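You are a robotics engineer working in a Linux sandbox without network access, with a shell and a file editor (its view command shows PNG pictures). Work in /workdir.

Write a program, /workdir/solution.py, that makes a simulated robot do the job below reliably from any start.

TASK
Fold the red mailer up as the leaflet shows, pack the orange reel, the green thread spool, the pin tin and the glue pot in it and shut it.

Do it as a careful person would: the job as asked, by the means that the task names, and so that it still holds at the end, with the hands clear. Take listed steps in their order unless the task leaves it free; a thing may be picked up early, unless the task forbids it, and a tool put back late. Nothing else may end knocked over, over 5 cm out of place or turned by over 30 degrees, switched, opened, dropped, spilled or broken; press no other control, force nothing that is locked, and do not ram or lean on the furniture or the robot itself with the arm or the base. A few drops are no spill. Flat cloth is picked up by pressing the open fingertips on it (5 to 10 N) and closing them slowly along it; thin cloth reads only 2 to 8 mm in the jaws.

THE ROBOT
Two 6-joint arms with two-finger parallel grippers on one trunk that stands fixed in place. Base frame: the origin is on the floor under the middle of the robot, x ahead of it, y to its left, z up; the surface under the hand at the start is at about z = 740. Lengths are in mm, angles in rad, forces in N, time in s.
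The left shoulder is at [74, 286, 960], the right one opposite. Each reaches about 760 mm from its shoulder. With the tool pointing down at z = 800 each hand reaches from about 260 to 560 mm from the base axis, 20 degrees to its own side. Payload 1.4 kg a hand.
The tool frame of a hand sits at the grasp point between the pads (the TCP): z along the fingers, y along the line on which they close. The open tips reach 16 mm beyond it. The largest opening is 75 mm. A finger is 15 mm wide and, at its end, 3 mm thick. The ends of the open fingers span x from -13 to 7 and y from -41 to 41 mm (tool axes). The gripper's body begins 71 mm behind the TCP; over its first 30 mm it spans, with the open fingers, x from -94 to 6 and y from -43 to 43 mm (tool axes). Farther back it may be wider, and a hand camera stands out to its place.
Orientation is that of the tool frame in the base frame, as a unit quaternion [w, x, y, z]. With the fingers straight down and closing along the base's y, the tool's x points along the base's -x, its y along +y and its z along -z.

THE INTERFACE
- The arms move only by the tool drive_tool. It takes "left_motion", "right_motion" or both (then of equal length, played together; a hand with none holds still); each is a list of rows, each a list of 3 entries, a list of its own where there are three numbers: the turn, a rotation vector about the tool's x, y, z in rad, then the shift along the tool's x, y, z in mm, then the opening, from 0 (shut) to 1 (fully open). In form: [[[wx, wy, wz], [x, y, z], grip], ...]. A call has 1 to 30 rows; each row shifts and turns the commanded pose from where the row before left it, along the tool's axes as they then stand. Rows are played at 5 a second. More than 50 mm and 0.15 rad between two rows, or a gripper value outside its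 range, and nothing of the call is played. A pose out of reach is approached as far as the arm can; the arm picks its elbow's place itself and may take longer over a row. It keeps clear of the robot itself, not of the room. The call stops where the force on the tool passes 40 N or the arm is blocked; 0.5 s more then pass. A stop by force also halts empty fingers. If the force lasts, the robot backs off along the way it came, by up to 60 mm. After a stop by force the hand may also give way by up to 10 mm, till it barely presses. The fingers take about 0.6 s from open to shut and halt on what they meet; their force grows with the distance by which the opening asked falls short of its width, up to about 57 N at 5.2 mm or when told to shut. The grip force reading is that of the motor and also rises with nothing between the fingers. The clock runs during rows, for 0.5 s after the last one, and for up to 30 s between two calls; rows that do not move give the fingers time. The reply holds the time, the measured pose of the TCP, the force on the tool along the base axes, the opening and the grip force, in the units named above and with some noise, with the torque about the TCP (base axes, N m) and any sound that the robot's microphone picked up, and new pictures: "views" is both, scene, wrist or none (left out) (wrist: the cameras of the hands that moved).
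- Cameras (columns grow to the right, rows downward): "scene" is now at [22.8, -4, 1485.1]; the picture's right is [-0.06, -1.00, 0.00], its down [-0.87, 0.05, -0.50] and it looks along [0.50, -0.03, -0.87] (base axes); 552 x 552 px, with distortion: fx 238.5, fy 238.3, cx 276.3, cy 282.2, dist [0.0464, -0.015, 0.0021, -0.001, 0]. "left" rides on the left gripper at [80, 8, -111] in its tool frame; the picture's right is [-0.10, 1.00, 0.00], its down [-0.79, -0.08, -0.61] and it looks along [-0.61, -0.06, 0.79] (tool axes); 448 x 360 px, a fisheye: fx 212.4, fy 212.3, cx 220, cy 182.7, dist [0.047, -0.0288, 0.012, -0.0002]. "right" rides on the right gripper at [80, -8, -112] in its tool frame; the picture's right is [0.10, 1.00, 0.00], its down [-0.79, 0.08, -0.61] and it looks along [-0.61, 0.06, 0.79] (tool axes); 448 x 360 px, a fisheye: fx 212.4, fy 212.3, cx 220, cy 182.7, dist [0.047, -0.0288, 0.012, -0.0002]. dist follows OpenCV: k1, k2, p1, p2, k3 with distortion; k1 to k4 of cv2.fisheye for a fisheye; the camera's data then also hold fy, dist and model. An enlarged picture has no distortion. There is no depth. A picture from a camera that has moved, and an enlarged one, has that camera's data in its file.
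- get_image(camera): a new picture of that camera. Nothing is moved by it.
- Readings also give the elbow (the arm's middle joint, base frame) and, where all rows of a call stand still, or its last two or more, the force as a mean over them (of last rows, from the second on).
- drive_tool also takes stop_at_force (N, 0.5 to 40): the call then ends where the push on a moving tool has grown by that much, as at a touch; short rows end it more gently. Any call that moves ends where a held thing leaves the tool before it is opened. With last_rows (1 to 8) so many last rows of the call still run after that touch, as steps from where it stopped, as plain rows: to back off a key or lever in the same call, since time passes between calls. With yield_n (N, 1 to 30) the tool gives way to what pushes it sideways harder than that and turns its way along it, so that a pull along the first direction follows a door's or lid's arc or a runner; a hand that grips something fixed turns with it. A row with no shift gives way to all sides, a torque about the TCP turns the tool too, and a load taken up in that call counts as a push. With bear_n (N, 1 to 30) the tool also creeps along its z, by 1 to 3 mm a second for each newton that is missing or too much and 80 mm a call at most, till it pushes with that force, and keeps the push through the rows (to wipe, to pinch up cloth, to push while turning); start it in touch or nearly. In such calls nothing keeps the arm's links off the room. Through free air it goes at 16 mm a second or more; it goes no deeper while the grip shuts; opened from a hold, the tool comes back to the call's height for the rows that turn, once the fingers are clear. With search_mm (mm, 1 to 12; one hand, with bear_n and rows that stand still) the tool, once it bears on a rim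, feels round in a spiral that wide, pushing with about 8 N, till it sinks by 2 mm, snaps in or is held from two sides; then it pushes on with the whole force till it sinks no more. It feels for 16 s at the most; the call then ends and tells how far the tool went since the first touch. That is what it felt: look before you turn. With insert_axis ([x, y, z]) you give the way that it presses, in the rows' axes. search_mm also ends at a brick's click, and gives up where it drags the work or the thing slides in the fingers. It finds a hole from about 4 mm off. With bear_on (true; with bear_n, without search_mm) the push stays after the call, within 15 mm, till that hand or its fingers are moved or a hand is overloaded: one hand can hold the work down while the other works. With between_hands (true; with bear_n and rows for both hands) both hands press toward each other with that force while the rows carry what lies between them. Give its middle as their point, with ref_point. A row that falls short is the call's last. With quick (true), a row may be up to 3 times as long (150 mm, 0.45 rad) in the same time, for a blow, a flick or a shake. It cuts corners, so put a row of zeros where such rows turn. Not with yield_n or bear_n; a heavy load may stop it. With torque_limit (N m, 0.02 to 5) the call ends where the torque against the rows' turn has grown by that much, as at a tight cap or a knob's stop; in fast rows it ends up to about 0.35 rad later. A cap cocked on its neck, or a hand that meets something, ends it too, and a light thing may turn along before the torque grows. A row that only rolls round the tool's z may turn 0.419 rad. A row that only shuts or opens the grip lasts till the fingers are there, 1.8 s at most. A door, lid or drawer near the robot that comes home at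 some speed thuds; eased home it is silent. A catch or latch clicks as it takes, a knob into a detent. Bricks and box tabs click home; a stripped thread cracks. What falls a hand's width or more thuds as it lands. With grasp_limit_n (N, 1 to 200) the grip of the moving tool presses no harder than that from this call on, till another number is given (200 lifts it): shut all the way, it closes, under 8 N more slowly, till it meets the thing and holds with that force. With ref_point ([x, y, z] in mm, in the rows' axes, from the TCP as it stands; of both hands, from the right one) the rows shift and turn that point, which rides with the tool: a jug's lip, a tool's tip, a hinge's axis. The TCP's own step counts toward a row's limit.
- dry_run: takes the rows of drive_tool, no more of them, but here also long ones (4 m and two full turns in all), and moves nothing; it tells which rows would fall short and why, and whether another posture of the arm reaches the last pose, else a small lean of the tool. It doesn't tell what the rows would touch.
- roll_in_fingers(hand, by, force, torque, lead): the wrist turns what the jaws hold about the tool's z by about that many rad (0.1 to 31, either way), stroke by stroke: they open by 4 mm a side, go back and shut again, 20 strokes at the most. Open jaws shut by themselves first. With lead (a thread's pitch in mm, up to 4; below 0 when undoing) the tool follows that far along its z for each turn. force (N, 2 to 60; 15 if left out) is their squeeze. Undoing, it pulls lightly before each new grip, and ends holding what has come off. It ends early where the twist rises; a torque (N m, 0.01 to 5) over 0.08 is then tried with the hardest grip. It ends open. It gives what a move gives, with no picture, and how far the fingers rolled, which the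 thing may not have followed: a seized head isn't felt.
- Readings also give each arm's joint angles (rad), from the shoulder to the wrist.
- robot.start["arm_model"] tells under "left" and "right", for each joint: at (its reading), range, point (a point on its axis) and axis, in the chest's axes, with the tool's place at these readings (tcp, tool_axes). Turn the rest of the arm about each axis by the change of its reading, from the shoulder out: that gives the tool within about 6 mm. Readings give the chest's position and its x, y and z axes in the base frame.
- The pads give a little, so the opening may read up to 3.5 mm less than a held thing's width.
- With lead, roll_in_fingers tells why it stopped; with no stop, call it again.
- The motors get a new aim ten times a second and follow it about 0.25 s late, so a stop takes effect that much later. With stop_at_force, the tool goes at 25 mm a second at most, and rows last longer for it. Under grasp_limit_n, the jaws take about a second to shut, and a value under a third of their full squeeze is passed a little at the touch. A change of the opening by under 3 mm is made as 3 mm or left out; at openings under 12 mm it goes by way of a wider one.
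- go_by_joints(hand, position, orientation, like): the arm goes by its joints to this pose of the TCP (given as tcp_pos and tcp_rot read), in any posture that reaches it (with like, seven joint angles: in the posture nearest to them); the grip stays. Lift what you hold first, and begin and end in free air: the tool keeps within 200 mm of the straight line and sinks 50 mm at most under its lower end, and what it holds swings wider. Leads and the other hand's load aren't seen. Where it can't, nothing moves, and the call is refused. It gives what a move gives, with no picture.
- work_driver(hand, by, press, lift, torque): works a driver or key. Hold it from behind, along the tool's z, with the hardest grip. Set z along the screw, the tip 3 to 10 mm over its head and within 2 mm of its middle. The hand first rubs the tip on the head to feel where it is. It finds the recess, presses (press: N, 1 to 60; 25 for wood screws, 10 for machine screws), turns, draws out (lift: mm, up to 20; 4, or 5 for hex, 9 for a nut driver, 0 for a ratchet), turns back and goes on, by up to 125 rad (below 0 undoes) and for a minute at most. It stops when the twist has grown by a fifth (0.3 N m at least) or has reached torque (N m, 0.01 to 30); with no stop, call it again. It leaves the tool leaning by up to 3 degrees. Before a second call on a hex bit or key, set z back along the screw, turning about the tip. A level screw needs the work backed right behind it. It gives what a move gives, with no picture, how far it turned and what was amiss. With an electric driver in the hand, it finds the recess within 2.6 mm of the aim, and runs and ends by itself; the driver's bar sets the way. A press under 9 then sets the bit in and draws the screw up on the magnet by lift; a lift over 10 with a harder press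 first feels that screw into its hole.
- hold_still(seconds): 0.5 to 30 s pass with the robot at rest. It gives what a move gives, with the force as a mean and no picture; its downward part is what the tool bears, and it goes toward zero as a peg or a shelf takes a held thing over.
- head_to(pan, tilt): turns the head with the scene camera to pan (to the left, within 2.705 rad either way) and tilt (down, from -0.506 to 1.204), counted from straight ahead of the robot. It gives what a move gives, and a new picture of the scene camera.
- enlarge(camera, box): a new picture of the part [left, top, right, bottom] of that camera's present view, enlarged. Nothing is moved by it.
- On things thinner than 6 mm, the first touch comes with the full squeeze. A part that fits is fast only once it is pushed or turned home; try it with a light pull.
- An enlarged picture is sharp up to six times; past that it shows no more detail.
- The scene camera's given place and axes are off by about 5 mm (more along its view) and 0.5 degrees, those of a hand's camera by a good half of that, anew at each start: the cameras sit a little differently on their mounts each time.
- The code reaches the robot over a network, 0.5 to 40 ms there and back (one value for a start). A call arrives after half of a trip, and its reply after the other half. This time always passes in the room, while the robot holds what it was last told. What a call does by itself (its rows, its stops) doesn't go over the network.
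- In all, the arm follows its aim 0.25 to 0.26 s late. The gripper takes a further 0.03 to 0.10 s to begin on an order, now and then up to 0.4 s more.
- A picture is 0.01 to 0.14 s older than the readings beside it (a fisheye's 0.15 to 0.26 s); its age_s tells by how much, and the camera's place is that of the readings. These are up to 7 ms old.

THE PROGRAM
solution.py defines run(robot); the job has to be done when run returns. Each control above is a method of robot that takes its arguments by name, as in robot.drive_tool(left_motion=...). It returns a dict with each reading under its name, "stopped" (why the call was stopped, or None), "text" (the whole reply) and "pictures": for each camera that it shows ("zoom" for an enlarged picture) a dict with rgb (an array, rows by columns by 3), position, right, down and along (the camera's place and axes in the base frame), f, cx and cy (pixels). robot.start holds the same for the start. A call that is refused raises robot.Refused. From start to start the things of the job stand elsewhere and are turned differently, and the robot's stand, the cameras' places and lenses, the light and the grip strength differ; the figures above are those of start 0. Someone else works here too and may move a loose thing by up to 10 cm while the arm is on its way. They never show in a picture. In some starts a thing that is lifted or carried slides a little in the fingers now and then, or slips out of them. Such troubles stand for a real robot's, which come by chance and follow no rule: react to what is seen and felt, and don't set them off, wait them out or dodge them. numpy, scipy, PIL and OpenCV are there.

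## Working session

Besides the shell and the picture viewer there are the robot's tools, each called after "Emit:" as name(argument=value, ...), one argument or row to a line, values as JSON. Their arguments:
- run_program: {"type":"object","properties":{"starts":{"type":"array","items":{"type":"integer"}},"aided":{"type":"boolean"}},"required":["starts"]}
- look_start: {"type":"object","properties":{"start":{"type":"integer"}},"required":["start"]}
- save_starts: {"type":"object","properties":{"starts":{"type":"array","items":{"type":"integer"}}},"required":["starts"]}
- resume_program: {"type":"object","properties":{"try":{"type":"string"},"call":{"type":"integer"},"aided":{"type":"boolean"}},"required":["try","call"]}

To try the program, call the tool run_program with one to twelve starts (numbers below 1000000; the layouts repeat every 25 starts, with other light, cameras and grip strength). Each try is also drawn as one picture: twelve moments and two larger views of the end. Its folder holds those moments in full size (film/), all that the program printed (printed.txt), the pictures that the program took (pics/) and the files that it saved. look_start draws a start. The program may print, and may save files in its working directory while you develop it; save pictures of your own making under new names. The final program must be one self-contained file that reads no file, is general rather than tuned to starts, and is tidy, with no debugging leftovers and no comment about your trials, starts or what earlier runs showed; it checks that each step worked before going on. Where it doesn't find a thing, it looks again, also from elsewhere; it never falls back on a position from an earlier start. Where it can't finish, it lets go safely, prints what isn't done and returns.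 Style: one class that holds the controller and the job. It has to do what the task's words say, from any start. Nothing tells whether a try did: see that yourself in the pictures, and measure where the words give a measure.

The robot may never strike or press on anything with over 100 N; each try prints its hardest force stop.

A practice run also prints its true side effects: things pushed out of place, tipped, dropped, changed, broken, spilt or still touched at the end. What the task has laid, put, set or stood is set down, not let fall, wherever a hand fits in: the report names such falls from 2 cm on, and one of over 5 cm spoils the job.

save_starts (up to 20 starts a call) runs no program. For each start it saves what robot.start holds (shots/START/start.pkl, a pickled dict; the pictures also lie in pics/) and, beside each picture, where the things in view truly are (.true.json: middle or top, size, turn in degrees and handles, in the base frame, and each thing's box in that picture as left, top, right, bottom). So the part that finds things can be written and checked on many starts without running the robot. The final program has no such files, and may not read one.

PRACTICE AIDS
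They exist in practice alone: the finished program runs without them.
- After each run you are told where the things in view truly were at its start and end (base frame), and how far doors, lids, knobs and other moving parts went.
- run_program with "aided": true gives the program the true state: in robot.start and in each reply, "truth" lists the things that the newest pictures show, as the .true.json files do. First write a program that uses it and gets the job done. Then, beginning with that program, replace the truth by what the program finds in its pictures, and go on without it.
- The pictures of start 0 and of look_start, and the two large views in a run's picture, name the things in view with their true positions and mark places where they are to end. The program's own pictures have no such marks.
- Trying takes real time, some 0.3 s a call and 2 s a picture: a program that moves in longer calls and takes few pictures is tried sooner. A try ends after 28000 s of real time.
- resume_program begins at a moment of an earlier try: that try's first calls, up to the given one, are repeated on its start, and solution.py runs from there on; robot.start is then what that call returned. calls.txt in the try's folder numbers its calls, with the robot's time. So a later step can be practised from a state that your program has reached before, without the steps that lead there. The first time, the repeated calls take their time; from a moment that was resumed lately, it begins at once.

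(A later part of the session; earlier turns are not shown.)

```bash
cd /workdir; cat src/00_head.py src/05_box.py src/10_geom.py src/20_vis.py
```

```text
"""Fold the red mailer, pack the four things in it and shut it.

Lengths are in mm, forces in N and angles in degrees, but for joint angles (rad).
The box frame lies on the table under the middle of the mailer's floor: y points to the lid, z up.
"""
import re
from itertools import takewhile
from types import SimpleNamespace

import cv2
import numpy as np
from scipy.optimize import least_squares
from scipy.spatial.transform import Rotation
import pickle, json  #DBG
np.set_printoptions(precision=1, suppress=True, linewidth=200)  #DBG

TABLE = 740.0
HANDS = ('left', 'right')
SIDE = {'left': 1, 'right': -1}
OTHER = {'left': 'right', 'right': 'left'}
TIP = 16.0
OPEN = 75.0

# The arm: joint ranges, and how its soft joints differ from their commands and their readings.
JOINT_MIN = np.array([-2.583, -1.536, 0.035, -1.536, 0.035, -2.059])
JOINT_MAX = np.array([3.019, 2.059, 3.054, 1.536, 3.107, 2.059])
STIFFNESS = np.array([80.0, 80.0, 80.0, 10.0, 10.0, 10.0])
FRICTION = np.array([4.5, 5.0, 16.0, 21.0, 17.5, 13.5]) / 1000
LOAD_FRICTION = np.array([0.0, 2.3, 0.0, 0.0, 0.0, 0.0]) / 1000
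DROOP = np.array([0.0, 3.0, 4.0, -1.0, 0.0, 0.0]) / 1000
BACKLASH = np.radians([0.16, 0.1, 0.05, 0.2, 0.2, 0.23])
FLEX = np.radians([0.0, 0.04, 0.07, 0.05, 0.0, 0.0])
# How far off each calibrated figure may be: joint zeros, the arm's seat (shift, turn), the camera's mount (shift, turn).
ARM_SPREAD = np.r_[np.radians([0.6, 0.8, 0.6, 3, 2.5, 2.5]), [3] * 3, [0.006] * 3, [4] * 3, [0.005] * 3]
NEUTRAL = np.array([0.0, 0.6, 1.5, 1.04, 1.57, 0.0])
CAMERA = np.array([80.0, 0.0, -111.0])
TRUNK_CORNER = np.array([185.0, 0.0, 875.0])
APEX = np.array([5.0, 39.4, TIP])

CARD = 3.0


def mirrored(half):
    return half + [(-x, y) for x, y in half[::-1] if x]


def blank_panels():
    """The panels of the flat blank, each with its parent, the foot of its hinge and its outline."""
    flap = [(76.5, 225.2), (76.5, 260), (74.1, 269), (67.5, 275.6), (58.5, 278)]
    panels = {'floor': (None, None, mirrored([(93.3, -56.5), (93.3, 56.5)])),
              'front': ('floor', (0, -56.5), mirrored([(0, -104), (7.8, -107), (11, -115), (90, -115), (90, -56.5)])),
              'back': ('floor', (0, 56.5), mirrored([(90, 56.5), (90, 115.8)])),
              'lid': ('back', (0, 115.8), mirrored([(82, 115.8), (82, 225.2)])),
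              'flap': ('lid', (0, 225.2), mirrored(flap))}
    ear = [(90, 59), (140, 59), (142.5, 62.5), (142.5, 97), (118, 111.5), (90, 113)]
    wing = [(82, 116), (100, 124), (116, 140), (126, 156), (132, 167), (132, 201), (82, 219)]
    for side in (1, -1):
        for name, parent, hinge, outline in (
                ('front ear', 'front', 89.9, [(x, -y) for x, y in ear[::-1]]),
                ('back ear', 'back', 89.9, ear),
                ('wing', 'lid', 82, wing),
                ('outer', 'floor', 93.3, [(93.3, -57.7), (152.2, -57.7), (152.2, 57.7), (93.3, 57.7)]),
                ('top', ('outer', side), 152.2, [(152.2, -54), (159, -54), (159, 54), (152.2, 54)]),
                ('inner', ('top', side), 159, [(159, -53.7), (217, -51), (217, 51), (159, 53.7)])):
            panels[name, side] = parent, (side * hinge, 0), [(side * x, y) for x, y in outline[::side]]
    return {name: (parent, hinge, np.array(outline, float)) for name, (parent, hinge, outline) in panels.items()}


PANELS = blank_panels()
FLAT = {name: 0.0 for name in PANELS if name != 'floor'}
EARS = [(ear, side) for ear in ('front ear', 'back ear') for side in (1, -1)]

# Places (x, y toward the hand's side, height) and leans (heading toward that side, tilt) to calibrate from.
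VIEWPOINTS = [(360, 200, 150, 0, 0), (400, 240, 90, -90, 18), (330, 150, 100, -40, 30), (440, 130, 90, 0, 22),
              (300, 70, 110, -90, 5), (390, 110, 80, -90, 38), (290, 240, 90, 20, 12), (380, 60, 130, -50, 15)]


def turn(vector):
    """Rotation matrix of a rotation vector (rad)."""
    return cv2.Rodrigues(np.asarray(vector, float))[0]


def spin(degrees):
    return turn([0, 0, np.radians(degrees)])


def between(first, second):
    """Rotation vector that takes one frame to another, in the first one's axes."""
    return Rotation.from_matrix(first.T @ second).as_rotvec()


def wrap(degrees):
    return (degrees + 180) % 360 - 180


def pointing(heading, tilt, roll=0.0):
    """Tool frame whose fingers point down, lean by tilt toward heading and are rolled about themselves."""
    return spin(heading) @ turn([0, -np.radians(tilt), 0]) @ np.diag([-1.0, 1.0, -1.0]) @ spin(roll)


def chain(hand, q):
    """TCP, tool frame, and a point and the axis of each joint."""
    side = SIDE[hand]
    frame = turn([0, 0, -side * q[0]])
    across = frame[:, 1]
    points = [np.array([60.0, 300.0 * side, 960.0])]
    points.append(points[0] + 20 * frame[:, 0])
    for pitch, link in ((q[1], [0, 0, 264]), (q[2] - np.pi / 2, [245, 0, 60]), (q[3], [74, 0, 0])):
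        frame = frame @ turn([0, pitch, 0])
        points.append(points[-1] + frame @ link)
    points.append(points[-1])
    swing = side * frame[:, 2]
    frame = frame @ turn([0, 0, side * (q[4] - np.pi / 2)]) @ turn([-side * q[5], 0, 0])
    tool = np.column_stack([-frame[:, 2], frame[:, 1], frame[:, 0]])
    axes = np.array([[0, 0, -side], across, across, across, swing, -side * tool[:, 2]])
    return points[-1] + tool @ [44, 0, 166.3], tool, np.array(points), axes


def joints_for(hand, tcp, tool):
    """Joint angles for a tool pose, and by how much (rad) they keep within their ranges."""
    side = SIDE[hand]
    wrist = tcp - tool @ [44, 0, 166.3] - [60, 300 * side, 960]
    azimuth = np.arctan2(wrist[1], wrist[0])
    local = turn([0, 0, -azimuth]) @ tool
    pitch = np.arctan2(-local[2, 2], local[0, 2])
    swing = np.arcsin(np.clip(local[1, 2], -1, 1))
    across = (turn([0, pitch, 0]) @ turn([0, 0, swing])).T @ local[:, 1]
    out = np.hypot(wrist[0], wrist[1]) - 20 - 74 * np.cos(pitch)
    up = wrist[2] + 74 * np.sin(pitch)
    upper, fore, span = 264.0, np.hypot(245, 60), np.hypot(out, up)
    cosine = (span ** 2 - upper ** 2 - fore ** 2) / (2 * upper * fore)
    bend = np.arccos(np.clip(cosine, -1, 1))
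    shoulder = np.arctan2(out, up) - np.arctan2(fore * np.sin(bend), upper + fore * np.cos(bend))
    elbow = bend + np.arctan2(60, 245)
    q = np.array([-side * azimuth, shoulder, elbow, pitch - shoulder - elbow + np.pi / 2,
                  np.pi / 2 + side * swing, -side * np.arctan2(across[2], across[1])])
    off_trunk = (tcp + tool @ CAMERA - TRUNK_CORNER)[[0, 2]].max()
    margin = min((q - JOINT_MIN).min(), (JOINT_MAX - q).min(), 2 * (0.95 - cosine), off_trunk / 200)
    return np.clip(q, JOINT_MIN + 0.01, JOINT_MAX - 0.01), margin


def torques(hand, q, push=np.zeros(3)):
    """Joint torques (N m) of the arm's own weight, and of a push of the fingertips."""
    tcp, tool, points, axes = chain(hand, q)
    masses = (((points[1] + points[2]) / 2, 1.4, 2), ((points[2] + points[3]) / 2, 1.0, 3),
              (points[4], 0.85, 4), (tcp + tool @ [-44, 0, -90], 0.7, 6))
    weight = np.zeros(6)
    for centre, mass, carriers in masses:
        weight[:carriers] += (np.cross(centre - points, [0, 0, -9.81 * mass]) * axes).sum(1)[:carriers]
    return weight / 1000, (np.cross(tcp + TIP * tool[:, 2] - points, push) * axes).sum(1) / 1000


def arm_model(hand, figures):
    """How an arm truly differs from its readings. The readings are about right at the neutral posture."""
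    seat, shoulder = turn(figures[9:12]), np.array([60.0, 300.0 * SIDE[hand], 960.0])
    neutral = seat @ (chain(hand, NEUTRAL + figures[:6] + FLEX * torques(hand, NEUTRAL)[0])[0] - shoulder)
    return SimpleNamespace(zero=figures[:6], seat=seat, mount_shift=figures[12:15], mount_turn=turn(figures[15:]),
                           shift=chain(hand, NEUTRAL)[0] + figures[6:9] - neutral - seat @ shoulder)


def true_pose(hand, model, q, way, weight):
    """TCP and tool frame for read joint angles, after the joints last moved the given way."""
    tcp, tool = chain(hand, q + model.zero + FLEX * weight - BACKLASH * way)[:2]
    return model.seat @ tcp + model.shift, model.seat @ tool


def on_hand(view, pose, model):
    """A hand camera's view, with the camera where it truly sits in the tool frame."""
    tcp, tool = pose
    return placed(view, tool.T @ (view.place - tcp) + model.mount_shift, model.mount_turn @ tool.T @ view.axes)


def stop(point, tool, opening=OPEN, push=(0, 0, 0), finger=0):
    """A waypoint: the place of the tips' middle (finger 0) or of the inner edge of one tip (+1, -1)."""
    return SimpleNamespace(point=np.asarray(point, float), tool=tool, opening=float(opening),
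                           push=np.asarray(push, float), finger=finger)


def tcp_of(goal):
    return goal.point - goal.tool @ [0, goal.finger * goal.opening / 2, TIP]


def blend(first, second, share):
    start = tcp_of(first) + first.tool @ [0, second.finger * first.opening / 2, TIP]
    return stop(start + share * (second.point - start), first.tool @ turn(share * between(first.tool, second.tool)),
                first.opening + share * (second.opening - first.opening),
                first.push + share * (second.push - first.push), second.finger)


def panel_frames(pose, folds):
    """For each panel, the turn and shift that take it from the flat blank to its place in the base frame."""
    frames = {'floor': (spin(pose[2]), np.array([pose[0], pose[1], TABLE]))}
    for name, (parent, hinge, _) in PANELS.items():
        if parent:
            fold = turn(np.radians(folds[name]) * np.sign([hinge[1], -hinge[0], 0]))
            axes, origin = frames[parent]
            pivot = np.array([*hinge, CARD / 2])
            frames[name] = axes @ fold, origin + axes @ (pivot - fold @ pivot)
    return frames


def camera(picture):
    """A picture with its camera as the robot gives it."""
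    left, _, right = np.linalg.svd(np.column_stack([picture['right'], picture['down'], picture['along']]))
    return SimpleNamespace(rgb=picture['rgb'], place=np.array(picture['position'], float), axes=left @ right,
                           focal=np.array([picture['f'], picture.get('fy', picture['f'])]),
                           centre=np.array([picture['cx'], picture['cy']]),
                           dist=picture.get('dist'), fisheye=picture.get('model') == 'fisheye')


def placed(view, place, axes):
    return SimpleNamespace(**{**vars(view), 'place': place, 'axes': axes})


def nudged(view, change):
    """The view with its camera shifted (mm) and turned (rad) along the base axes."""
    return placed(view, view.place + change[:3], turn(change[3:]) @ view.axes)


def project(view, points):
    local = (np.asarray(points, float) - view.place) @ view.axes
    if view.fisheye:
        radius = np.linalg.norm(local[..., :2], axis=-1, keepdims=True) + 1e-9
        angle = np.minimum(np.arctan2(radius, local[..., 2:]), 1.6)
        flat = local[..., :2] / radius * angle * np.polyval([*view.dist[::-1], 1], angle ** 2)
    else:
        flat = local[..., :2] / np.maximum(local[..., 2:], 1)
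        if view.dist is not None:
            k1, k2, p1, p2, k3 = view.dist
            square = (flat ** 2).sum(-1, keepdims=True)
            flat = flat * (np.polyval([k3, k2, k1, 1], square) + 2 * flat @ [[p2], [p1]]) + square * [p2, p1]
    return view.centre + view.focal * flat


def ray(view, pixels):
    """Directions in the base frame in which the pixels look."""
    flat = (np.asarray(pixels, float) - view.centre) / view.focal
    if view.fisheye:
        radius = angle = np.linalg.norm(flat, axis=-1, keepdims=True) + 1e-9
        for _ in range(6):
            angle = radius / np.polyval([*view.dist[::-1], 1], angle ** 2)
        return np.concatenate([flat / radius * np.sin(angle), np.cos(angle)], -1) @ view.axes.T
    for _ in range(1 if view.dist is None else 6):
        way = np.concatenate([flat, np.ones_like(flat[..., :1])], -1) @ view.axes.T
        flat = flat - (project(view, view.place + 100 * way) - pixels) / view.focal
    return way


def on_level(view, pixels, height):
    """The points at this height over the table that the pixels show."""
    way = ray(view, pixels)
    return view.place + way * (TABLE + height - view.place[2]) / np.minimum(way[..., 2:], -1e-6)


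def sample(image, pixels):
    return cv2.remap(image, pixels[..., 0].astype('f4'), pixels[..., 1].astype('f4'), cv2.INTER_LINEAR)


def colours(view):
    """Warmth (log red/green), yellowness (log green/blue) and lightness of each pixel, less those of the table."""
    red, green, blue = np.log(cv2.GaussianBlur(view.rgb.astype('f4'), (0, 0), 0.7) + 2).transpose(2, 0, 1)
    tones = np.dstack([red - green, green - blue, green])
    table = (tones[..., 0] < 0.42) & (tones[..., 1] > 0.17) & (tones[..., 1] < 0.55) & (green > 3.5)
    tones -= np.median(tones[table], 0) if table.sum() > 500 else np.array([0.13, 0.32, 4.8], 'f4')
    view.tones = tones
    view.card = tones[..., 0] - 0.5 * tones[..., 1] > 0.4
    view.bare = ~view.card & (tones[..., 1] > -0.13) & (tones[..., 2] > -0.9)
    return view


def card_outline(spacing=5.0):
    """Points along the edges of every panel, on both faces, each with a second point a little further along."""
    edges = {}
    for name, (_, _, outline) in PANELS.items():
        pairs = []
        for first, second in zip(outline, np.roll(outline, -1, 0)):
            length = np.linalg.norm(second - first)
            way = (second - first) / length
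            for distance in np.linspace(3, length - 3, int(length / spacing)) if length > 12 else []:
                pairs += [[[*(first + (distance + ahead) * way), z] for ahead in (0, 1)] for z in (0, CARD)]
        edges[name] = np.array(pairs)
    return edges


EDGES = card_outline()


def edge_points(pose, folds):
    return np.vstack([EDGES[name] @ axes.T + origin for name, (axes, origin) in panel_frames(pose, folds).items()])


def corners(pose, folds, heights=(0, CARD)):
    """The corners of each panel's faces in the base frame."""
    return [np.insert(PANELS[name][2], 2, z, 1) @ axes.T + origin
            for name, (axes, origin) in panel_frames(pose, folds).items() for z in heights]


def silhouette(view, pose, folds, scale=1.0):
    """The mailer as it would show in the view, drawn at the given scale."""
    mask = np.zeros([int(size * scale) for size in view.rgb.shape[:2]], 'u1')
    faces = corners(pose, folds)
    if view.fisheye:
        faces = [np.linspace(face, np.roll(face, -1, 0), 6, False, axis=1).reshape(-1, 3) for face in faces]
    pixels = np.round(8 * (scale * (project(view, np.vstack(faces)) + 0.5) - 0.5)).astype('i4')
    for face in np.split(pixels, np.cumsum([len(face) for face in faces])[:-1]):
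        cv2.fillPoly(mask, [face], 1, shift=3)
    return mask


def rim_points(view, pose, folds):
    """Which edge points lie on the silhouette's rim; their pixels and outward normals."""
    pairs = project(view, edge_points(pose, folds))
    pixels, along = pairs[:, 0], pairs[:, 1] - pairs[:, 0]
    normals = along[:, ::-1] * [1, -1] / (np.linalg.norm(along, axis=1, keepdims=True) + 1e-9)
    mask = silhouette(view, pose, folds).astype('f4')
    cover = sample(mask, pixels[:, None] + np.array([[-6], [-2.5], [2.5], [6]]) * normals[:, None])
    behind, ahead = cover[:, :2].mean(1), cover[:, 2:].mean(1)
    normals *= np.sign(behind - ahead)[:, None]
    twin = np.arange(len(pixels)) ^ 1
    chosen = (np.abs(behind - ahead) > 0.95) & (((pixels - pixels[twin]) * normals).sum(1) >= 0)
    return chosen, pixels[chosen], normals[chosen]


def find_edges(view, pixels, normals, reach):
    """Where card turns to bare table along these normals, and along which of them it does."""
    steps = np.arange(-reach - 4, reach + 4.01, 0.5)
    lines = pixels[:, None] + steps[None, :, None] * normals[:, None]
    card, bare = sample(view.card.astype('f4'), lines), sample(view.bare.astype('f4'), lines)
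    light = sample(np.exp(view.tones[..., 2]), lines)
    rise = np.maximum(light[:, 5:-3] - light[:, 3:-5], 0)
    score = rise * (card[:, :-8] > 0.5) * (bare[:, 8:] > 0.5) * np.exp(-0.5 * (steps[4:-4] / reach) ** 2)
    weight = rise ** 2 * (np.abs(np.arange(rise.shape[1]) - score.argmax(1)[:, None]) <= 3) + 1e-9
    return pixels + (weight @ steps[4:-4] / weight.sum(1))[:, None] * normals, score.max(1) > 0


def fit_rim(scene_of, spread, reaches):
    """Changes, each about its spread at most, that lay the mailer's rim on the picture's.

    scene_of(changes) gives the view, the pose and the folds. Also tells how many rim points fit, and their share.
    """
    change = np.zeros(len(spread))
    for reach in reaches:
        view, pose, folds = scene_of(change)
        chosen, pixels, normals = rim_points(view, pose, folds)
        if len(pixels) == 0:
            return change, 0, 0.0
        edges, found = find_edges(view, pixels, normals, reach)

        def misfit(trial):
            view, pose, folds = scene_of(trial)
            offsets = (project(view, edge_points(pose, folds)[chosen, 0]) - edges) * normals
            return np.r_[offsets[found].sum(1), trial / spread]

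        result = least_squares(misfit, change, loss='soft_l1', f_scale=max(0.5, reach / 8), x_scale=spread,
                               max_nfev=8)
        change = result.x
    close = (np.abs(result.fun[:-len(spread)]) < 1.5).sum()
    return change, close, close / max(found.sum(), 1)


def find_apex(view, guess):
    """The top of the dark fingertip near a pixel of an enlarged hand picture."""
    left, top = np.maximum(guess.astype(int) - 45, 0)
    patch = cv2.GaussianBlur(view.rgb[top:top + 100, left:left + 90, 0].astype('f4'), (0, 0), 0.8)
    dark, light = np.percentile(patch[-15:], 10), np.median(patch[:40])
    _, labels, stats, _ = cv2.connectedComponentsWithStats((patch < (dark + light) / 2).astype('u1'))
    if light < 1.4 * dark or len(stats) < 2:
        return None
    rows, columns = np.nonzero(labels == 1 + stats[1:, cv2.CC_STAT_AREA].argmax())
    return np.array([left + columns[rows <= rows.min() + 3].mean(), top + rows.min()]) if rows.min() > 2 else None
```

```bash
cd /workdir; cat src/30_ctrl.py src/40_see.py
```

```text
class Setback(Exception):
    """A step did not go as planned."""


class MailerPacker:
    """Controller for the two soft arms, and the job itself."""

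    def __init__(self, robot):
        self.robot = robot
        self.calls = 0  #DBG
        self.truth = {}  #DBG
        self.logfile = open('log.txt', 'w')  #DBG
        self.trace = []  #DBG
        self.arms = {hand: SimpleNamespace(model=arm_model(hand, np.zeros(18)), way=np.zeros(6), adrift=True)
                     for hand in HANDS}
        self.heard = ''
        self.load = None
        self.read(robot.start)
        for hand, arm in self.arms.items():
            arm.command = arm.read
            self.take_over(hand)
        self.pose = None
        self.folds = dict(FLAT)
        self.head_error = np.zeros(6)
        self.head = None

    # ---------------------------------------------------------------- talking to the robot

    def log(self, *words):  #DBG
        print(f'#{self.calls}', *words, file=self.logfile, flush=True)  #DBG

    def read(self, reply):
        self.reply = reply
        for hand, arm in self.arms.items():
            if hand + '_tcp_pos' in reply:
                w, x, y, z = reply[hand + '_tcp_rot']
                arm.read = np.array(reply[hand + '_tcp_pos']), Rotation.from_quat([x, y, z, w]).as_matrix()
                arm.q = np.delete(reply[hand + '_joint angles'], 2)
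                arm.force = np.array(reply[hand + '_contact_force'])
                arm.width = reply[hand + '_opening']
        for t in reply.get('truth') or []: self.truth[t['name']] = t  #DBG
        extra = [l for l in reply['text'].split('\n') if l.strip() and not l.startswith(('left_', 'right_', 'chest', 'head pan', 'clock', 'left joints allow', 'right joints allow', 'stops so far'))]  #DBG
        if self.calls and (extra or reply.get('stopped')) and 'left_tcp_pos' in reply and 'cx and cy' not in reply['text']: self.log('!!', ' | '.join(extra)[:170])  #DBG
        return reply

    def call(self, name, **arguments):
        self.calls += 1  #DBG
        return self.read(getattr(self.robot, name)(**arguments))

    def true_pose(self, hand):
        arm = self.arms[hand]
        return true_pose(hand, arm.model, arm.q, arm.way, torques(hand, arm.q)[0])

    def fingertip(self, hand, finger=0):
        tcp, tool = self.true_pose(hand)
        return tcp + tool @ [0, finger * self.arms[hand].width / 2, TIP]

    def take_over(self, hand):
        """Plan on from where the arm is read to be."""
        arm = self.arms[hand]
        arm.goal = stop(self.fingertip(hand), self.true_pose(hand)[1], arm.width if arm.width > 3 else 0)
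        arm.turning_point = self.posture(hand, arm.goal)[0]

    # ---------------------------------------------------------------- moving

    def posture(self, hand, goal):
        """True joint angles at a goal, and by how much they keep within their ranges."""
        model = self.arms[hand].model
        return joints_for(hand, model.seat.T @ (tcp_of(goal) - model.shift), model.seat.T @ goal.tool)

    def command_for(self, hand, goal):
        """The pose to command so that the tool truly gets to the goal and pushes as the goal asks."""
        arm = self.arms[hand]
        q, margin = self.posture(hand, goal)
        self.worst = min(getattr(self, 'worst', 1), margin)  #DBG
        moved = np.abs(q - arm.turning_point) > 0.002
        arm.way = np.where(moved, np.sign(q - arm.turning_point), arm.way)
        arm.turning_point = np.where(moved, q, arm.turning_point)
        weight, load = torques(hand, q, goal.push)
        tcp, tool = chain(hand, q + load / STIFFNESS)[:2]
        load /= max(1, np.linalg.norm(tcp - tcp_of(goal)) / 115, np.linalg.norm(between(tool, goal.tool)) / 0.4)
        lag = (BACKLASH + FRICTION + LOAD_FRICTION * np.abs(weight - load)) * arm.way
        q = q - arm.model.zero - DROOP + lag + load / STIFFNESS - FLEX * (weight - load)
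        arm.asked = np.clip(q, JOINT_MIN + 0.01, JOINT_MAX - 0.01)
        return chain(hand, arm.asked)[:2]

    def rows_for(self, paths):
        """Rows that take each hand through its goals, and for each row the number of its goal."""
        rows, numbers = {hand: [] for hand in paths}, []
        for number, goals in enumerate(zip(*paths.values())):
            aims = {hand: self.command_for(hand, goal) for hand, goal in zip(paths, goals)}
            parts = 1 + int(max(max(np.linalg.norm(aim[0] - self.arms[hand].command[0]) / 49,
                                    np.linalg.norm(between(self.arms[hand].command[1], aim[1])) / 0.148)
                                for hand, aim in aims.items()))
            numbers += [number] * parts
            for hand, goal in zip(paths, goals):
                arm = self.arms[hand]
                (place, tool), aim = arm.command, aims[hand]
                twist, shift = between(tool, aim[1]) / parts, (aim[0] - place) / parts
                for _ in range(parts):
                    rows[hand].append([twist.tolist(), (tool.T @ shift).tolist(), goal.opening / OPEN])
                    tool = tool @ turn(twist)
                arm.command, arm.goal = aim, goal
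        return rows, numbers

    def play(self, paths, rest=1, **options):
        """Send each hand through its goals, one row a goal. Card that slips from between the fingers is no mishap."""
        self.worst = 1  #DBG
        rows, numbers = self.rows_for(paths)
        if self.worst < 0: self.log('!! margin', list(paths), round(self.worst, 2))  #DBG
        for hand_rows in rows.values():
            hand_rows += [[[0.0] * 3, [0.0] * 3, hand_rows[-1][2]]] * rest
        for first in range(0, len(hand_rows), 30):
            reply = self.call('drive_tool', **{hand + '_motion': rows[hand][first:first + 30] for hand in rows},
                              **options)
            self.heard += reply['text']
            if reply['stopped'] or 'out of reach' in reply['text']:
                break
        else:
            for hand in paths: a = self.arms[hand]; self.trace.append((self.calls, hand, a.asked, a.q, a.way, a.goal.push, a.force))  #DBG
            return
        idle = {hand: arm.goal for hand, arm in self.arms.items()}
        for hand in HANDS if reply['stopped'] else paths:
            self.arms[hand].command, self.arms[hand].adrift = self.arms[hand].read, True
            self.take_over(hand)
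        if self.load or 'left the tool' not in (reply['stopped'] or ''):
            raise Setback(reply['stopped'] or 'a hand fell short of its way')
        row = first + int(re.search(r'stopped in row (\d+)', reply['text']).group(1))
        number = numbers[min(row, len(numbers) - 1)]
        self.move(4, rest=0, **{**idle, **{hand: path[number] for hand, path in paths.items()}})
        self.play({hand: path[number:] for hand, path in paths.items()}, rest, **options)

    def move(self, step=20.0, rest=1, **ways):
        """Move hands in straight lines through waypoints, in step with each other; step is in mm a row."""
        ways = {hand: [self.arms[hand].goal] + (way if isinstance(way, list) else [way])
                for hand, way in ways.items()}
        paths = {hand: [] for hand in ways}
        for index in range(1, max(map(len, ways.values()))):
            legs = {hand: (way[min(index - 1, len(way) - 1)], way[min(index, len(way) - 1)])
                    for hand, way in ways.items()}
            length = max(max(np.linalg.norm(blend(first, second, 0).point - second.point),
                             120 * np.linalg.norm(between(first.tool, second.tool)),
                             2.5 * np.linalg.norm(second.push - first.push),
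                             0.5 * abs(second.opening - first.opening)) for first, second in legs.values())
            count = max(1, int(np.ceil(length / step)))
            for hand, leg in legs.items():
                paths[hand] += [blend(*leg, (row + 1) / count) for row in range(count)]
        self.play(paths, rest)

    def swing(self, rest=1, **goals):
        """Move hands to goals along straight lines in joint space; for free air."""
        ends = {hand: [self.posture(hand, goal)[0] for goal in (self.arms[hand].goal, goals[hand])] for hand in goals}
        count = 1 + int(max(np.abs((last - first) * [13, 13, 13, 9, 9, 8]).max() for first, last in ends.values()))
        paths = {hand: [] for hand in goals}
        for hand, (first, last) in ends.items():
            model = self.arms[hand].model
            for row in range(1, count):
                tcp, tool = chain(hand, first + (last - first) * row / count)[:2]
                paths[hand].append(stop(model.seat @ (tcp + TIP * tool[:, 2]) + model.shift, model.seat @ tool,
                                        goals[hand].opening))
            paths[hand].append(goals[hand])
        self.play(paths, rest)
        for hand in goals:
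            if self.arms[hand].adrift:
                self.anchor(hand, goals[hand])

    def follow(self, hand, goals, step=5.0, limit=40.0):
        """Move a hand through goals against a resistance, aiming further each time by what it fell short."""
        lead = np.zeros(3)
        for goal in goals:
            self.move(step, **{hand: self.altered(goal, lead, push=goal.push)})
            short = goal.point - self.fingertip(hand, goal.finger)
            if getattr(self, 'verbose', 0): self.log('  follow', spin(self.pose[2]).T @ -short, 'lead', spin(self.pose[2]).T @ lead, self.told())  #DBG
            lead = lead + 0.5 * short
            lead /= max(1, np.linalg.norm(lead) / limit)

    def grip(self, hand, opening, **options):
        """Open or close the jaws while the arm stands still."""
        arm = self.arms[hand]
        arm.goal = stop(tcp_of(arm.goal) + TIP * arm.goal.tool[:, 2], arm.goal.tool, opening, arm.goal.push)
        self.heard += self.call('drive_tool', **{hand + '_motion': [[[0.0] * 3, [0.0] * 3, opening / OPEN]] * 2},
                                **options)['text']

    def anchor(self, hand, goal):
        """Tie the reckoned command to the robot's own again, at a goal in free air."""
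        arm = self.arms[hand]
        arm.command, arm.goal, arm.adrift = self.command_for(hand, goal), goal, False
        x, y, z, w = Rotation.from_matrix(arm.command[1]).as_quat().tolist()
        self.call('go_by_joints', hand=hand, position=arm.command[0].tolist(), orientation=[w, x, y, z])

    def parked(self, hand):
        return stop([290, 520 * SIDE[hand], TABLE + 190], pointing(45 * SIDE[hand], 0))

    # ---------------------------------------------------------------- seeing

    def at(self, point):
        """A point of the box frame in the base frame."""
        return spin(self.pose[2]) @ point + [self.pose[0], self.pose[1], TABLE]

    def overview(self):
        self.head = camera(self.call('get_image', camera='scene')['pictures']['scene'])
        return colours(nudged(self.head, self.head_error))

    def close_up(self, points, margin=20):
        """An enlarged picture from the head that takes in these points."""
        pixels = project(nudged(self.head, self.head_error), points)
        half = min(np.ptp(pixels, axis=0).max() / 2 + margin, 270)
        middle = np.clip((pixels.min(0) + pixels.max(0)) / 2, half, len(self.head.rgb) - half)
        box = [int(value) for value in (*(middle - half), *(middle + half))]
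        picture = self.call('enlarge', camera='scene', box=box)['pictures']['zoom']
        return colours(nudged(camera(picture), self.head_error))

    def find_blank(self):
        """Find the flat blank anywhere on the table."""
        view = self.overview()
        grid = np.stack(np.meshgrid(np.arange(60, 900, 4.0), np.arange(-700, 700, 4.0), [TABLE + CARD]), -1)[:, :, 0]
        card = (sample(view.card.astype('f4'), project(view, grid)) > 0.5).astype('u1')
        _, labels, stats, _ = cv2.connectedComponentsWithStats(card)
        if stats[1:, cv2.CC_STAT_AREA].max(initial=0) < 3000:
            return False
        middle = grid[labels == 1 + stats[1:, cv2.CC_STAT_AREA].argmax()].mean(0)
        poses = [np.r_[(middle - spin(yaw) @ [0, 57, 0])[:2], yaw] for yaw in range(-180, 180, 3)]
        self.pose = max(poses, key=lambda pose: (silhouette(view, pose, FLAT) * (view.card - 0.5)).sum())
        self.survey()
        return self.align_head()

    def align_head(self):
        """Correct the head camera so that its last picture shows the flat blank where it is known to lie."""
        change, count, share = fit_rim(lambda trial: (nudged(self.view, trial), self.pose, FLAT),
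                                       np.array([8, 8, 8, 0.01, 0.01, 0.01]), (20, 10, 6, 4, 3))
        self.head_error = self.head_error + change
        self.log('head', self.head_error[:3], np.degrees(self.head_error[3:]), count, round(share, 2))  #DBG
        return count > 120 and share > 0.85

    def survey(self, loose=None, view=None):
        """Look where the mailer is now, and how far the loose panels are folded, each within its given range.

        Tells whether that fits the picture well.
        """
        loose = loose or {}
        view = view or self.close_up(np.vstack(corners(self.pose, self.folds)), 30)
        evidence = cv2.resize(view.card.astype('f4') - view.bare, None, fx=0.25, fy=0.25, interpolation=cv2.INTER_AREA)
        ranges = np.array([50, 50, 25, *loose.values()], float)

        def state(change):
            folds = {**self.folds, **{name: self.folds[name] + part for name, part in zip(loose, change[3:])}}
            return self.pose + change[:3], folds

        def overlap(change):
            return (silhouette(view, *state(change), 0.25) * evidence).sum() - 10 * ((change / ranges) ** 2).sum()

        rough = np.zeros(len(ranges))
        for size in (1.0, 1.0, 0.4, 0.4, 0.15):
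            for step in np.diag(ranges) * size / 5:
                rough = max((rough + count * step for count in range(-5, 6)), key=overlap)
        fine, count, share = fit_rim(lambda change: (view, *state(rough + change)), ranges / 5, (10, 6, 4, 3))
        self.pose, self.folds = state(rough + fine)
        self.pose[2] = wrap(self.pose[2])
        self.view = view
        self.log('survey', self.pose, {k: round(float(self.folds[k])) for k in loose}, count, round(share, 2), self.told(loose))  #DBG
        return count > 60 and share > 0.7

    def told(self, names=()):  #DBG
        m = self.truth.get('red mailer')  #DBG
        return '' if not m else f"| true {m['centre'][:2]} {m['yaw']} t{m['tilt']} " + ' '.join(f"{''.join(w[0] + ('' if w[0] not in 'fl' else w[1]) for w in t['name'].split()[2:])}={t['now']:.0f}" for t in self.reply.get('truth') or [] if 'now' in t and abs(t['now']) > 1.5 and not any(w in t['name'] for w in getattr(self, 'mute', ())))  #DBG

    # ---------------------------------------------------------------- calibrating

    def viewpoint(self, hand, place, heading, tilt):
        """A goal at this place and lean, rolled so that the hand's camera sees the blank."""
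        def merit(goal):
            sight = self.at([0, 50, 0]) - goal.point - goal.tool @ [80, 0, -127]
            return goal.tool @ [-0.45, 0, 0.89] @ sight / np.linalg.norm(sight) - 9 * (self.posture(hand, goal)[1] < 0.2)

        return max((stop(place, pointing(heading, tilt, roll)) for roll in range(-180, 180, 10)), key=merit)

    def hand_view(self, hand, picture=None):
        """A picture from a hand, with its camera where it truly is."""
        arm = self.arms[hand]
        view = on_hand(camera(picture or self.call('get_image', camera=hand)['pictures'][hand]), arm.read, arm.model)
        tcp, tool = self.true_pose(hand)
        return colours(placed(view, tcp + tool @ view.place, tool @ view.axes))

    def sight_fingertips(self, hand):
        """The rays along which the hand's camera sees its open fingertips, in the tool frame as it is given."""
        picture = self.call('enlarge', camera=hand, box=[140, 110, 300, 240])['pictures']['zoom']
        view = on_hand(camera(picture), self.arms[hand].read, arm_model(hand, np.zeros(18)))
        apexes = [find_apex(view, project(view, APEX * [1, finger, 1])) for finger in (1, -1)]
        if all(apex is not None for apex in apexes):
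            return view.place, ray(view, apexes) / np.linalg.norm(ray(view, apexes), axis=1, keepdims=True)

    def sight_blank(self, hand):
        """Where the hand's camera is, going by the blank in its picture."""
        arm = self.arms[hand]
        picture = self.call('get_image', camera=hand)['pictures'][hand]
        view = self.hand_view(hand, picture)
        change, count, share = fit_rim(lambda trial: (nudged(view, trial), self.pose, FLAT),
                                       np.array([15, 15, 15, 0.1, 0.1, 0.1]), (36, 26, 16, 10, 6, 4, 3))
        if share < 0.95 or count < 120: self.log('sight', hand, change[:3], np.degrees(change[3:]), count, round(share, 2))  #DBG
        if count > 80 and share > 0.85:
            seen = nudged(view, change)
            return SimpleNamespace(q=arm.q, way=arm.way, weight=torques(hand, arm.q)[0], read=arm.read,
                                   given=camera(picture), place=seen.place, axes=seen.axes)

    def fit_arms(self, sights, tips):
        """Fit both arms, their cameras' mounts and the blank's pose to what the hands have seen."""
        spread = np.r_[ARM_SPREAD, ARM_SPREAD, 8, 8, 0.7]
        pivot = self.at([0, 0, 0])

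        def misfit(figures):
            parts, blank = [figures / spread], spin(figures[38])
            for hand, own in zip(HANDS, np.split(figures[:36], 2)):
                model = arm_model(hand, own)
                for place, rays in tips[hand]:
                    offsets = APEX * [[1, 1, 1], [1, -1, 1]] - place - model.mount_shift
                    parts.append(np.cross(offsets, rays @ model.mount_turn.T).ravel() / 0.25)
                for sight in sights[hand]:
                    tcp, tool = true_pose(hand, model, sight.q, sight.way, sight.weight)
                    mount = on_hand(sight.given, sight.read, model)
                    seen_tool = blank @ sight.axes @ mount.axes.T
                    seen_tcp = pivot + blank @ (sight.place - pivot) + [*figures[36:38], 0] - seen_tool @ mount.place
                    parts += [seen_tcp - tcp, 200 * between(tool, seen_tool)]
            return np.concatenate(parts)

        result = least_squares(misfit, np.zeros(39), loss='soft_l1', f_scale=2, x_scale=spread, max_nfev=12)
        for hand, own in zip(HANDS, np.split(result.x[:36], 2)):
            self.arms[hand].model = arm_model(hand, own)
            self.take_over(hand)
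        self.figures = result.x  #DBG
        return result.x[36:], np.sqrt(np.mean(result.fun[39:] ** 2))

    def calibrate(self):
        """Learn the errors of both arms and of all cameras from pictures of the flat blank."""
        sights, tips = {hand: [] for hand in HANDS}, {hand: [] for hand in HANDS}
        for hand in HANDS:
            side = SIDE[hand]
            for index, (x, y, z, heading, tilt) in enumerate(VIEWPOINTS):
                place = [x, side * y + 0.5 * self.pose[1], TABLE + z]
                self.swing(rest=2, **{hand: self.viewpoint(hand, place, side * heading, tilt)})
                sights[hand] += filter(None, [self.sight_blank(hand)])
                if len(tips[hand]) < 2:
                    tips[hand] += filter(None, [self.sight_fingertips(hand)])
                if index in (0, 2) and sights[hand]:
                    self.fit_arms(sights, tips)
            self.swing(**{hand: self.parked(hand)})
        if min(map(len, sights.values())) < 5 or not all(tips.values()):
            return False
        before = self.pose
        if not self.survey() or np.abs(self.pose - before).max() > 1.5:
            return False
        correction, error = self.fit_arms(sights, tips)
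        self.pose = before + correction
        for k in (0, 18): self.log('arm', np.degrees(self.figures[k:k + 6]), self.figures[k + 6:k + 9], np.degrees(self.figures[k + 9:k + 12]), self.figures[k + 12:k + 15])  #DBG
        self.log('calibrated', self.pose, 'error', round(error, 2))  #DBG
        return self.align_head() and error < 2
```

```bash
cd /workdir; cat src/50_blank.py src/80_shut.py
```

```text
    # ---------------------------------------------------------------- placing the hands

    def boxed(self, point, heading, tilt, roll, opening=0.0, push=(0, 0, 0), finger=0):
        """A waypoint given in the box frame."""
        return stop(self.at(point), pointing(self.pose[2] + heading, tilt, roll), opening,
                    spin(self.pose[2]) @ push, finger)

    def reaching(self, hand, point, least_tilt, **options):
        """A waypoint with the hand leaning away from its shoulder, no more than its reach calls for."""
        heading = np.degrees(np.arctan2(point[1] - 300 * SIDE[hand], point[0] - 60))
        for tilt in range(least_tilt, 54, 2):
            goal = stop(point, pointing(heading, tilt), **options)
            if self.posture(hand, goal)[1] > 0.1:
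                break
        return goal

    @staticmethod
    def altered(goal, shift=(0, 0, 0), **changes):
        return stop(**{**vars(goal), 'point': goal.point + shift, 'push': (0, 0, 0), **changes})

    def drawn_back(self, goal, by):
        return self.altered(goal, [0, 0, 25] - by * goal.tool[:, 2])

    def land(self, over=100, **goals):
        """Bring hands down on their goals, fingers first, gently, and let them push as the goals ask."""
        self.swing(rest=0, **{hand: self.drawn_back(goal, over) for hand, goal in goals.items()})
        self.move(15, rest=0, **{hand: self.altered(goal, (0, 0, 12)) for hand, goal in goals.items()})
        self.move(4, **{hand: [self.altered(goal), goal] for hand, goal in goals.items()})

    def rise(self, *hands, by=100):
        """Ease off and draw hands back, up and out of the work."""
        self.move(10, rest=0, **{hand: self.altered(self.arms[hand].goal, (0, 0, 6)) for hand in hands})
        self.move(22, rest=0, **{hand: self.drawn_back(self.arms[hand].goal, by) for hand in hands})

    def stand_back(self, *hands):
        self.swing(**{hand: self.parked(hand) for hand in hands or HANDS})

    def where(self, hand, tag=''):  #DBG
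        a = self.arms[hand]; B = spin(self.pose[2]).T; p = self.fingertip(hand, a.goal.finger)  #DBG
        self.log(tag, hand[0], B @ (p - self.at([0, 0, 0])), 'e', B @ (p - a.goal.point), 'F', B @ a.force, 'w', a.width, *(['dq', np.round(1000 * (a.q - a.asked)).astype(int)] if np.linalg.norm(p - a.goal.point) > 9 else []))  #DBG

    def checkpoint(self, name):  #DBG
        state = {k: v for k, v in vars(self).items() if k not in ('robot', 'logfile', 'view', 'reply', 'trace')}  #DBG
        state['head'] = SimpleNamespace(**{**vars(self.head), 'rgb': np.zeros((len(self.head.rgb), 1, 1), 'u1')})  #DBG
        pickle.dump(state, open(f'ck_{name}.pkl', 'wb')); self.log('== checkpoint', name)  #DBG

    def restore(self):  #DBG
        import base64, zlib  #DBG
        vars(self).update(pickle.loads(zlib.decompress(base64.b64decode(STATE)))); self.read(self.robot.start); [setattr(a, 'adrift', False) for a in self.arms.values() if not hasattr(a, 'adrift')]  #DBG

    def peek(self, tag=''):  #DBG
        self.close_up(np.vstack(corners(self.pose, self.folds)), 10); self.log(tag, self.told())  #DBG

    # ---------------------------------------------------------------- sliding the flat blank

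    def slide_blank(self, target):
        """Slide and turn the flat blank to a pose, in strokes, under a fingertip of each hand."""
        spots = np.array([(x, y, CARD) for x in range(-195, 196, 15) for y in range(-90, 256, 15)
                          if (abs(x) < 75 or 100 < abs(x) < 125 and y < 100 or abs(x) > 100 and abs(y) < 35)])
        for _ in range(9):
            wanted = np.r_[target[:2] - self.pose[:2], wrap(target[2] - self.pose[2])]
            if np.abs(wanted / [14, 20, 5]).max() < 1:
                return True
            stroke = wanted / np.ceil(np.abs(wanted / [150, 150, 65]).max())
            shares = np.linspace(0, 1, 7)
            tracks = np.array([spots @ axes.T + origin for axes, origin in
                               (panel_frames(self.pose + share * stroke, FLAT)['floor'] for share in shares)])
            costs = [np.abs(tracks[..., :2] - [410, 110 * SIDE[hand]]).max(0) @ [1, 1]
                     + 1000 * (tracks[..., 0].min(0) < self.table_edge + 20) for hand in HANDS]
            apart = (tracks[:, :, None, 1] - tracks[:, None, :, 1]).min(0)
            chosen = np.unravel_index(np.argmin(costs[0][:, None] + costs[1] + 1000 * (apart < 170)), apart.shape)
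            ways = {}
            for hand, spot in zip(HANDS, chosen):
                track = tracks[:, spot]
                drags = np.gradient(track, axis=0)
                drags *= 5.5 / (np.linalg.norm(drags, axis=1, keepdims=True) + 0.3)
                ways[hand] = [self.reaching(hand, point, 20, opening=0, push=drag + [0, 0, -7])
                              for point, drag in zip(track, drags)]
            self.land(**{hand: self.altered(way[0], push=(0, 0, -7)) for hand, way in ways.items()})
            self.move(8, **ways)
            for _ in range(2):
                lags = {hand: (way[-1].point - self.fingertip(hand)) * [1, 1, 0] for hand, way in ways.items()}
                if max(map(np.linalg.norm, lags.values())) > 6:
                    self.move(4, **{hand: self.altered(self.arms[hand].goal, 0.8 * lag, push=ways[hand][-1].push)
                                    for hand, lag in lags.items()})
            self.pose = self.pose + stroke
            self.rise(*HANDS)
            self.stand_back()
            if not (self.survey() or self.find_blank()):
                return False
        return False

    # ---------------------------------------------------------------- shutting

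    def on_cover(self, panel, lid, flap, distance):
        """A point (ahead, up) of the lid's or the flap's outer face, that far past their crease; its inward normal."""
        axes, origin = panel_frames([0, 0, 0], {**self.folds, 'back': 90, 'lid': lid, 'flap': flap})[panel]
        return (axes @ [0, 225.2 + distance, -2] + origin - [0, 0, TABLE])[1:], axes[1:, 2]

    def at_flap(self, point, tilt, opening, push):
        return self.beside('right', 0, point[1], tilt, opening, -1, ahead=point[0], roll=-90, veer=62,
                           forward=push[0], lift=push[1])

    def shut(self):
        """Fold the flap and swing the lid down with one fingertip on the flap, while the other hand backs the box."""
        def backstop(out=0, ahead=64, force=0.0):
            return self.beside('left', out, 40, 57, ahead=ahead, veer=-10, forward=-force)

        def on_edge(lid, flap, press=0.0):
            return self.at_flap(self.on_cover('flap', lid, flap, 52.8)[0] + [13, 0], 80, 62, [press / 8, -press])

        def on_face(lid, flap, tilt, opening=62, drive=0.0):
            point, normal = self.on_cover('flap', lid, flap, 37)
            return self.at_flap(point, tilt, opening, (3.8 + drive / 3) * normal + drive * normal[::-1] * [1, -1])

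        def astride(lid, flap):
            (lower, inward), (upper, down) = self.on_cover('flap', lid, flap, 37), self.on_cover('lid', lid, flap, -22)
            level, rise = (upper - lower) * [1.13, 1]
            return self.at_flap(lower, np.degrees(np.arctan2(rise, level)), np.hypot(level, rise),
                                4.6 * inward + 2.6 * down)

        self.swing(rest=0, left=backstop(90, 90))
        self.move(rest=0, left=backstop(0, 85))
        self.follow('left', [backstop(0, 72), backstop(0, 67), backstop()])
        self.where('left', 'stop' + self.told())  #DBG
        lid, flap = self.folds['lid'] + self.folds['back'] - 90, self.folds['flap']
        start = on_edge(lid, flap)
        self.swing(rest=0, right=self.aside('right', self.altered(start, (0, 0, 40))))
        self.move(rest=0, right=self.altered(start, (0, 0, 40)))
        self.follow('right', [self.altered(start, (0, 0, 14)), self.altered(start, (0, 0, 8))])
        self.move(4, right=[on_edge(lid, flap + 2, 2), on_edge(0, 42, 3.5), on_edge(1, 58, 3.5), on_edge(3, 76, 3.4)])
        self.where('right', 'edge' + self.told())  #DBG
        lead, shift = np.zeros(3), np.zeros(3)
        for goal in (on_face(10, 82, 72), on_face(22, 82, 60), on_face(34, 82, 46), on_face(43, 86, 36), on_face(44, 100, 35, 56, 0.8),
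                     on_face(44, 114, 35, 47, 1.6), astride(51, 115), astride(58, 114), astride(64, 112), astride(71, 108)):
            force = max(0, (spin(self.pose[2]).T @ goal.push)[1] - 1.2)
            self.move(5, right=self.altered(goal, lead + shift, push=goal.push), left=backstop(force=force))
            shift = np.maximum(self.fingertip('left') - backstop().point, 0) * [1, 0, 0]
            lead = np.clip(lead + 0.5 * (goal.point + shift - self.fingertip('right', goal.finger)), -12, 12)
            self.where('right', f'{goal.opening:.0f}' + self.told()); self.where('left')  #DBG
        self.peek()  #DBG
        self.checkpoint('tucked')  #DBG
        self.press_lid()

    def press_lid(self):
        """Swing the lower finger clear of the front wall and press the lid home under the upper one."""
        def on_lid(lid, press):
            point, normal = self.on_cover('lid', lid, 90, -22)
            return self.beside('right', 0, point[1], 36, 64, 1, ahead=point[0], roll=-90, veer=62,
                               forward=press * normal[0], lift=press * normal[1])

        self.move(4, right=on_lid(72, 3), left=self.altered(self.arms['left'].goal, (4, 0, 0)))
        self.where('right', self.told())  #DBG
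        for lid, press in ((80, 3.5), (88, 4), (90, 8), (90, 12), (90, 0)):
            self.move(3, right=on_lid(lid, press))
            self.where('right', f'{lid} {press}' + self.told())  #DBG
        self.move(4, right=self.altered(on_lid(90, 0), (0, 0, 25)))
        self.where('right', self.told())  #DBG
        self.move(10, right=self.altered(on_lid(90, 0), (0, -200, 80)), left=self.altered(self.arms['left'].goal, (20, 100, 30)))
        self.call('hold_still', seconds=10)
        self.peek()  #DBG
```

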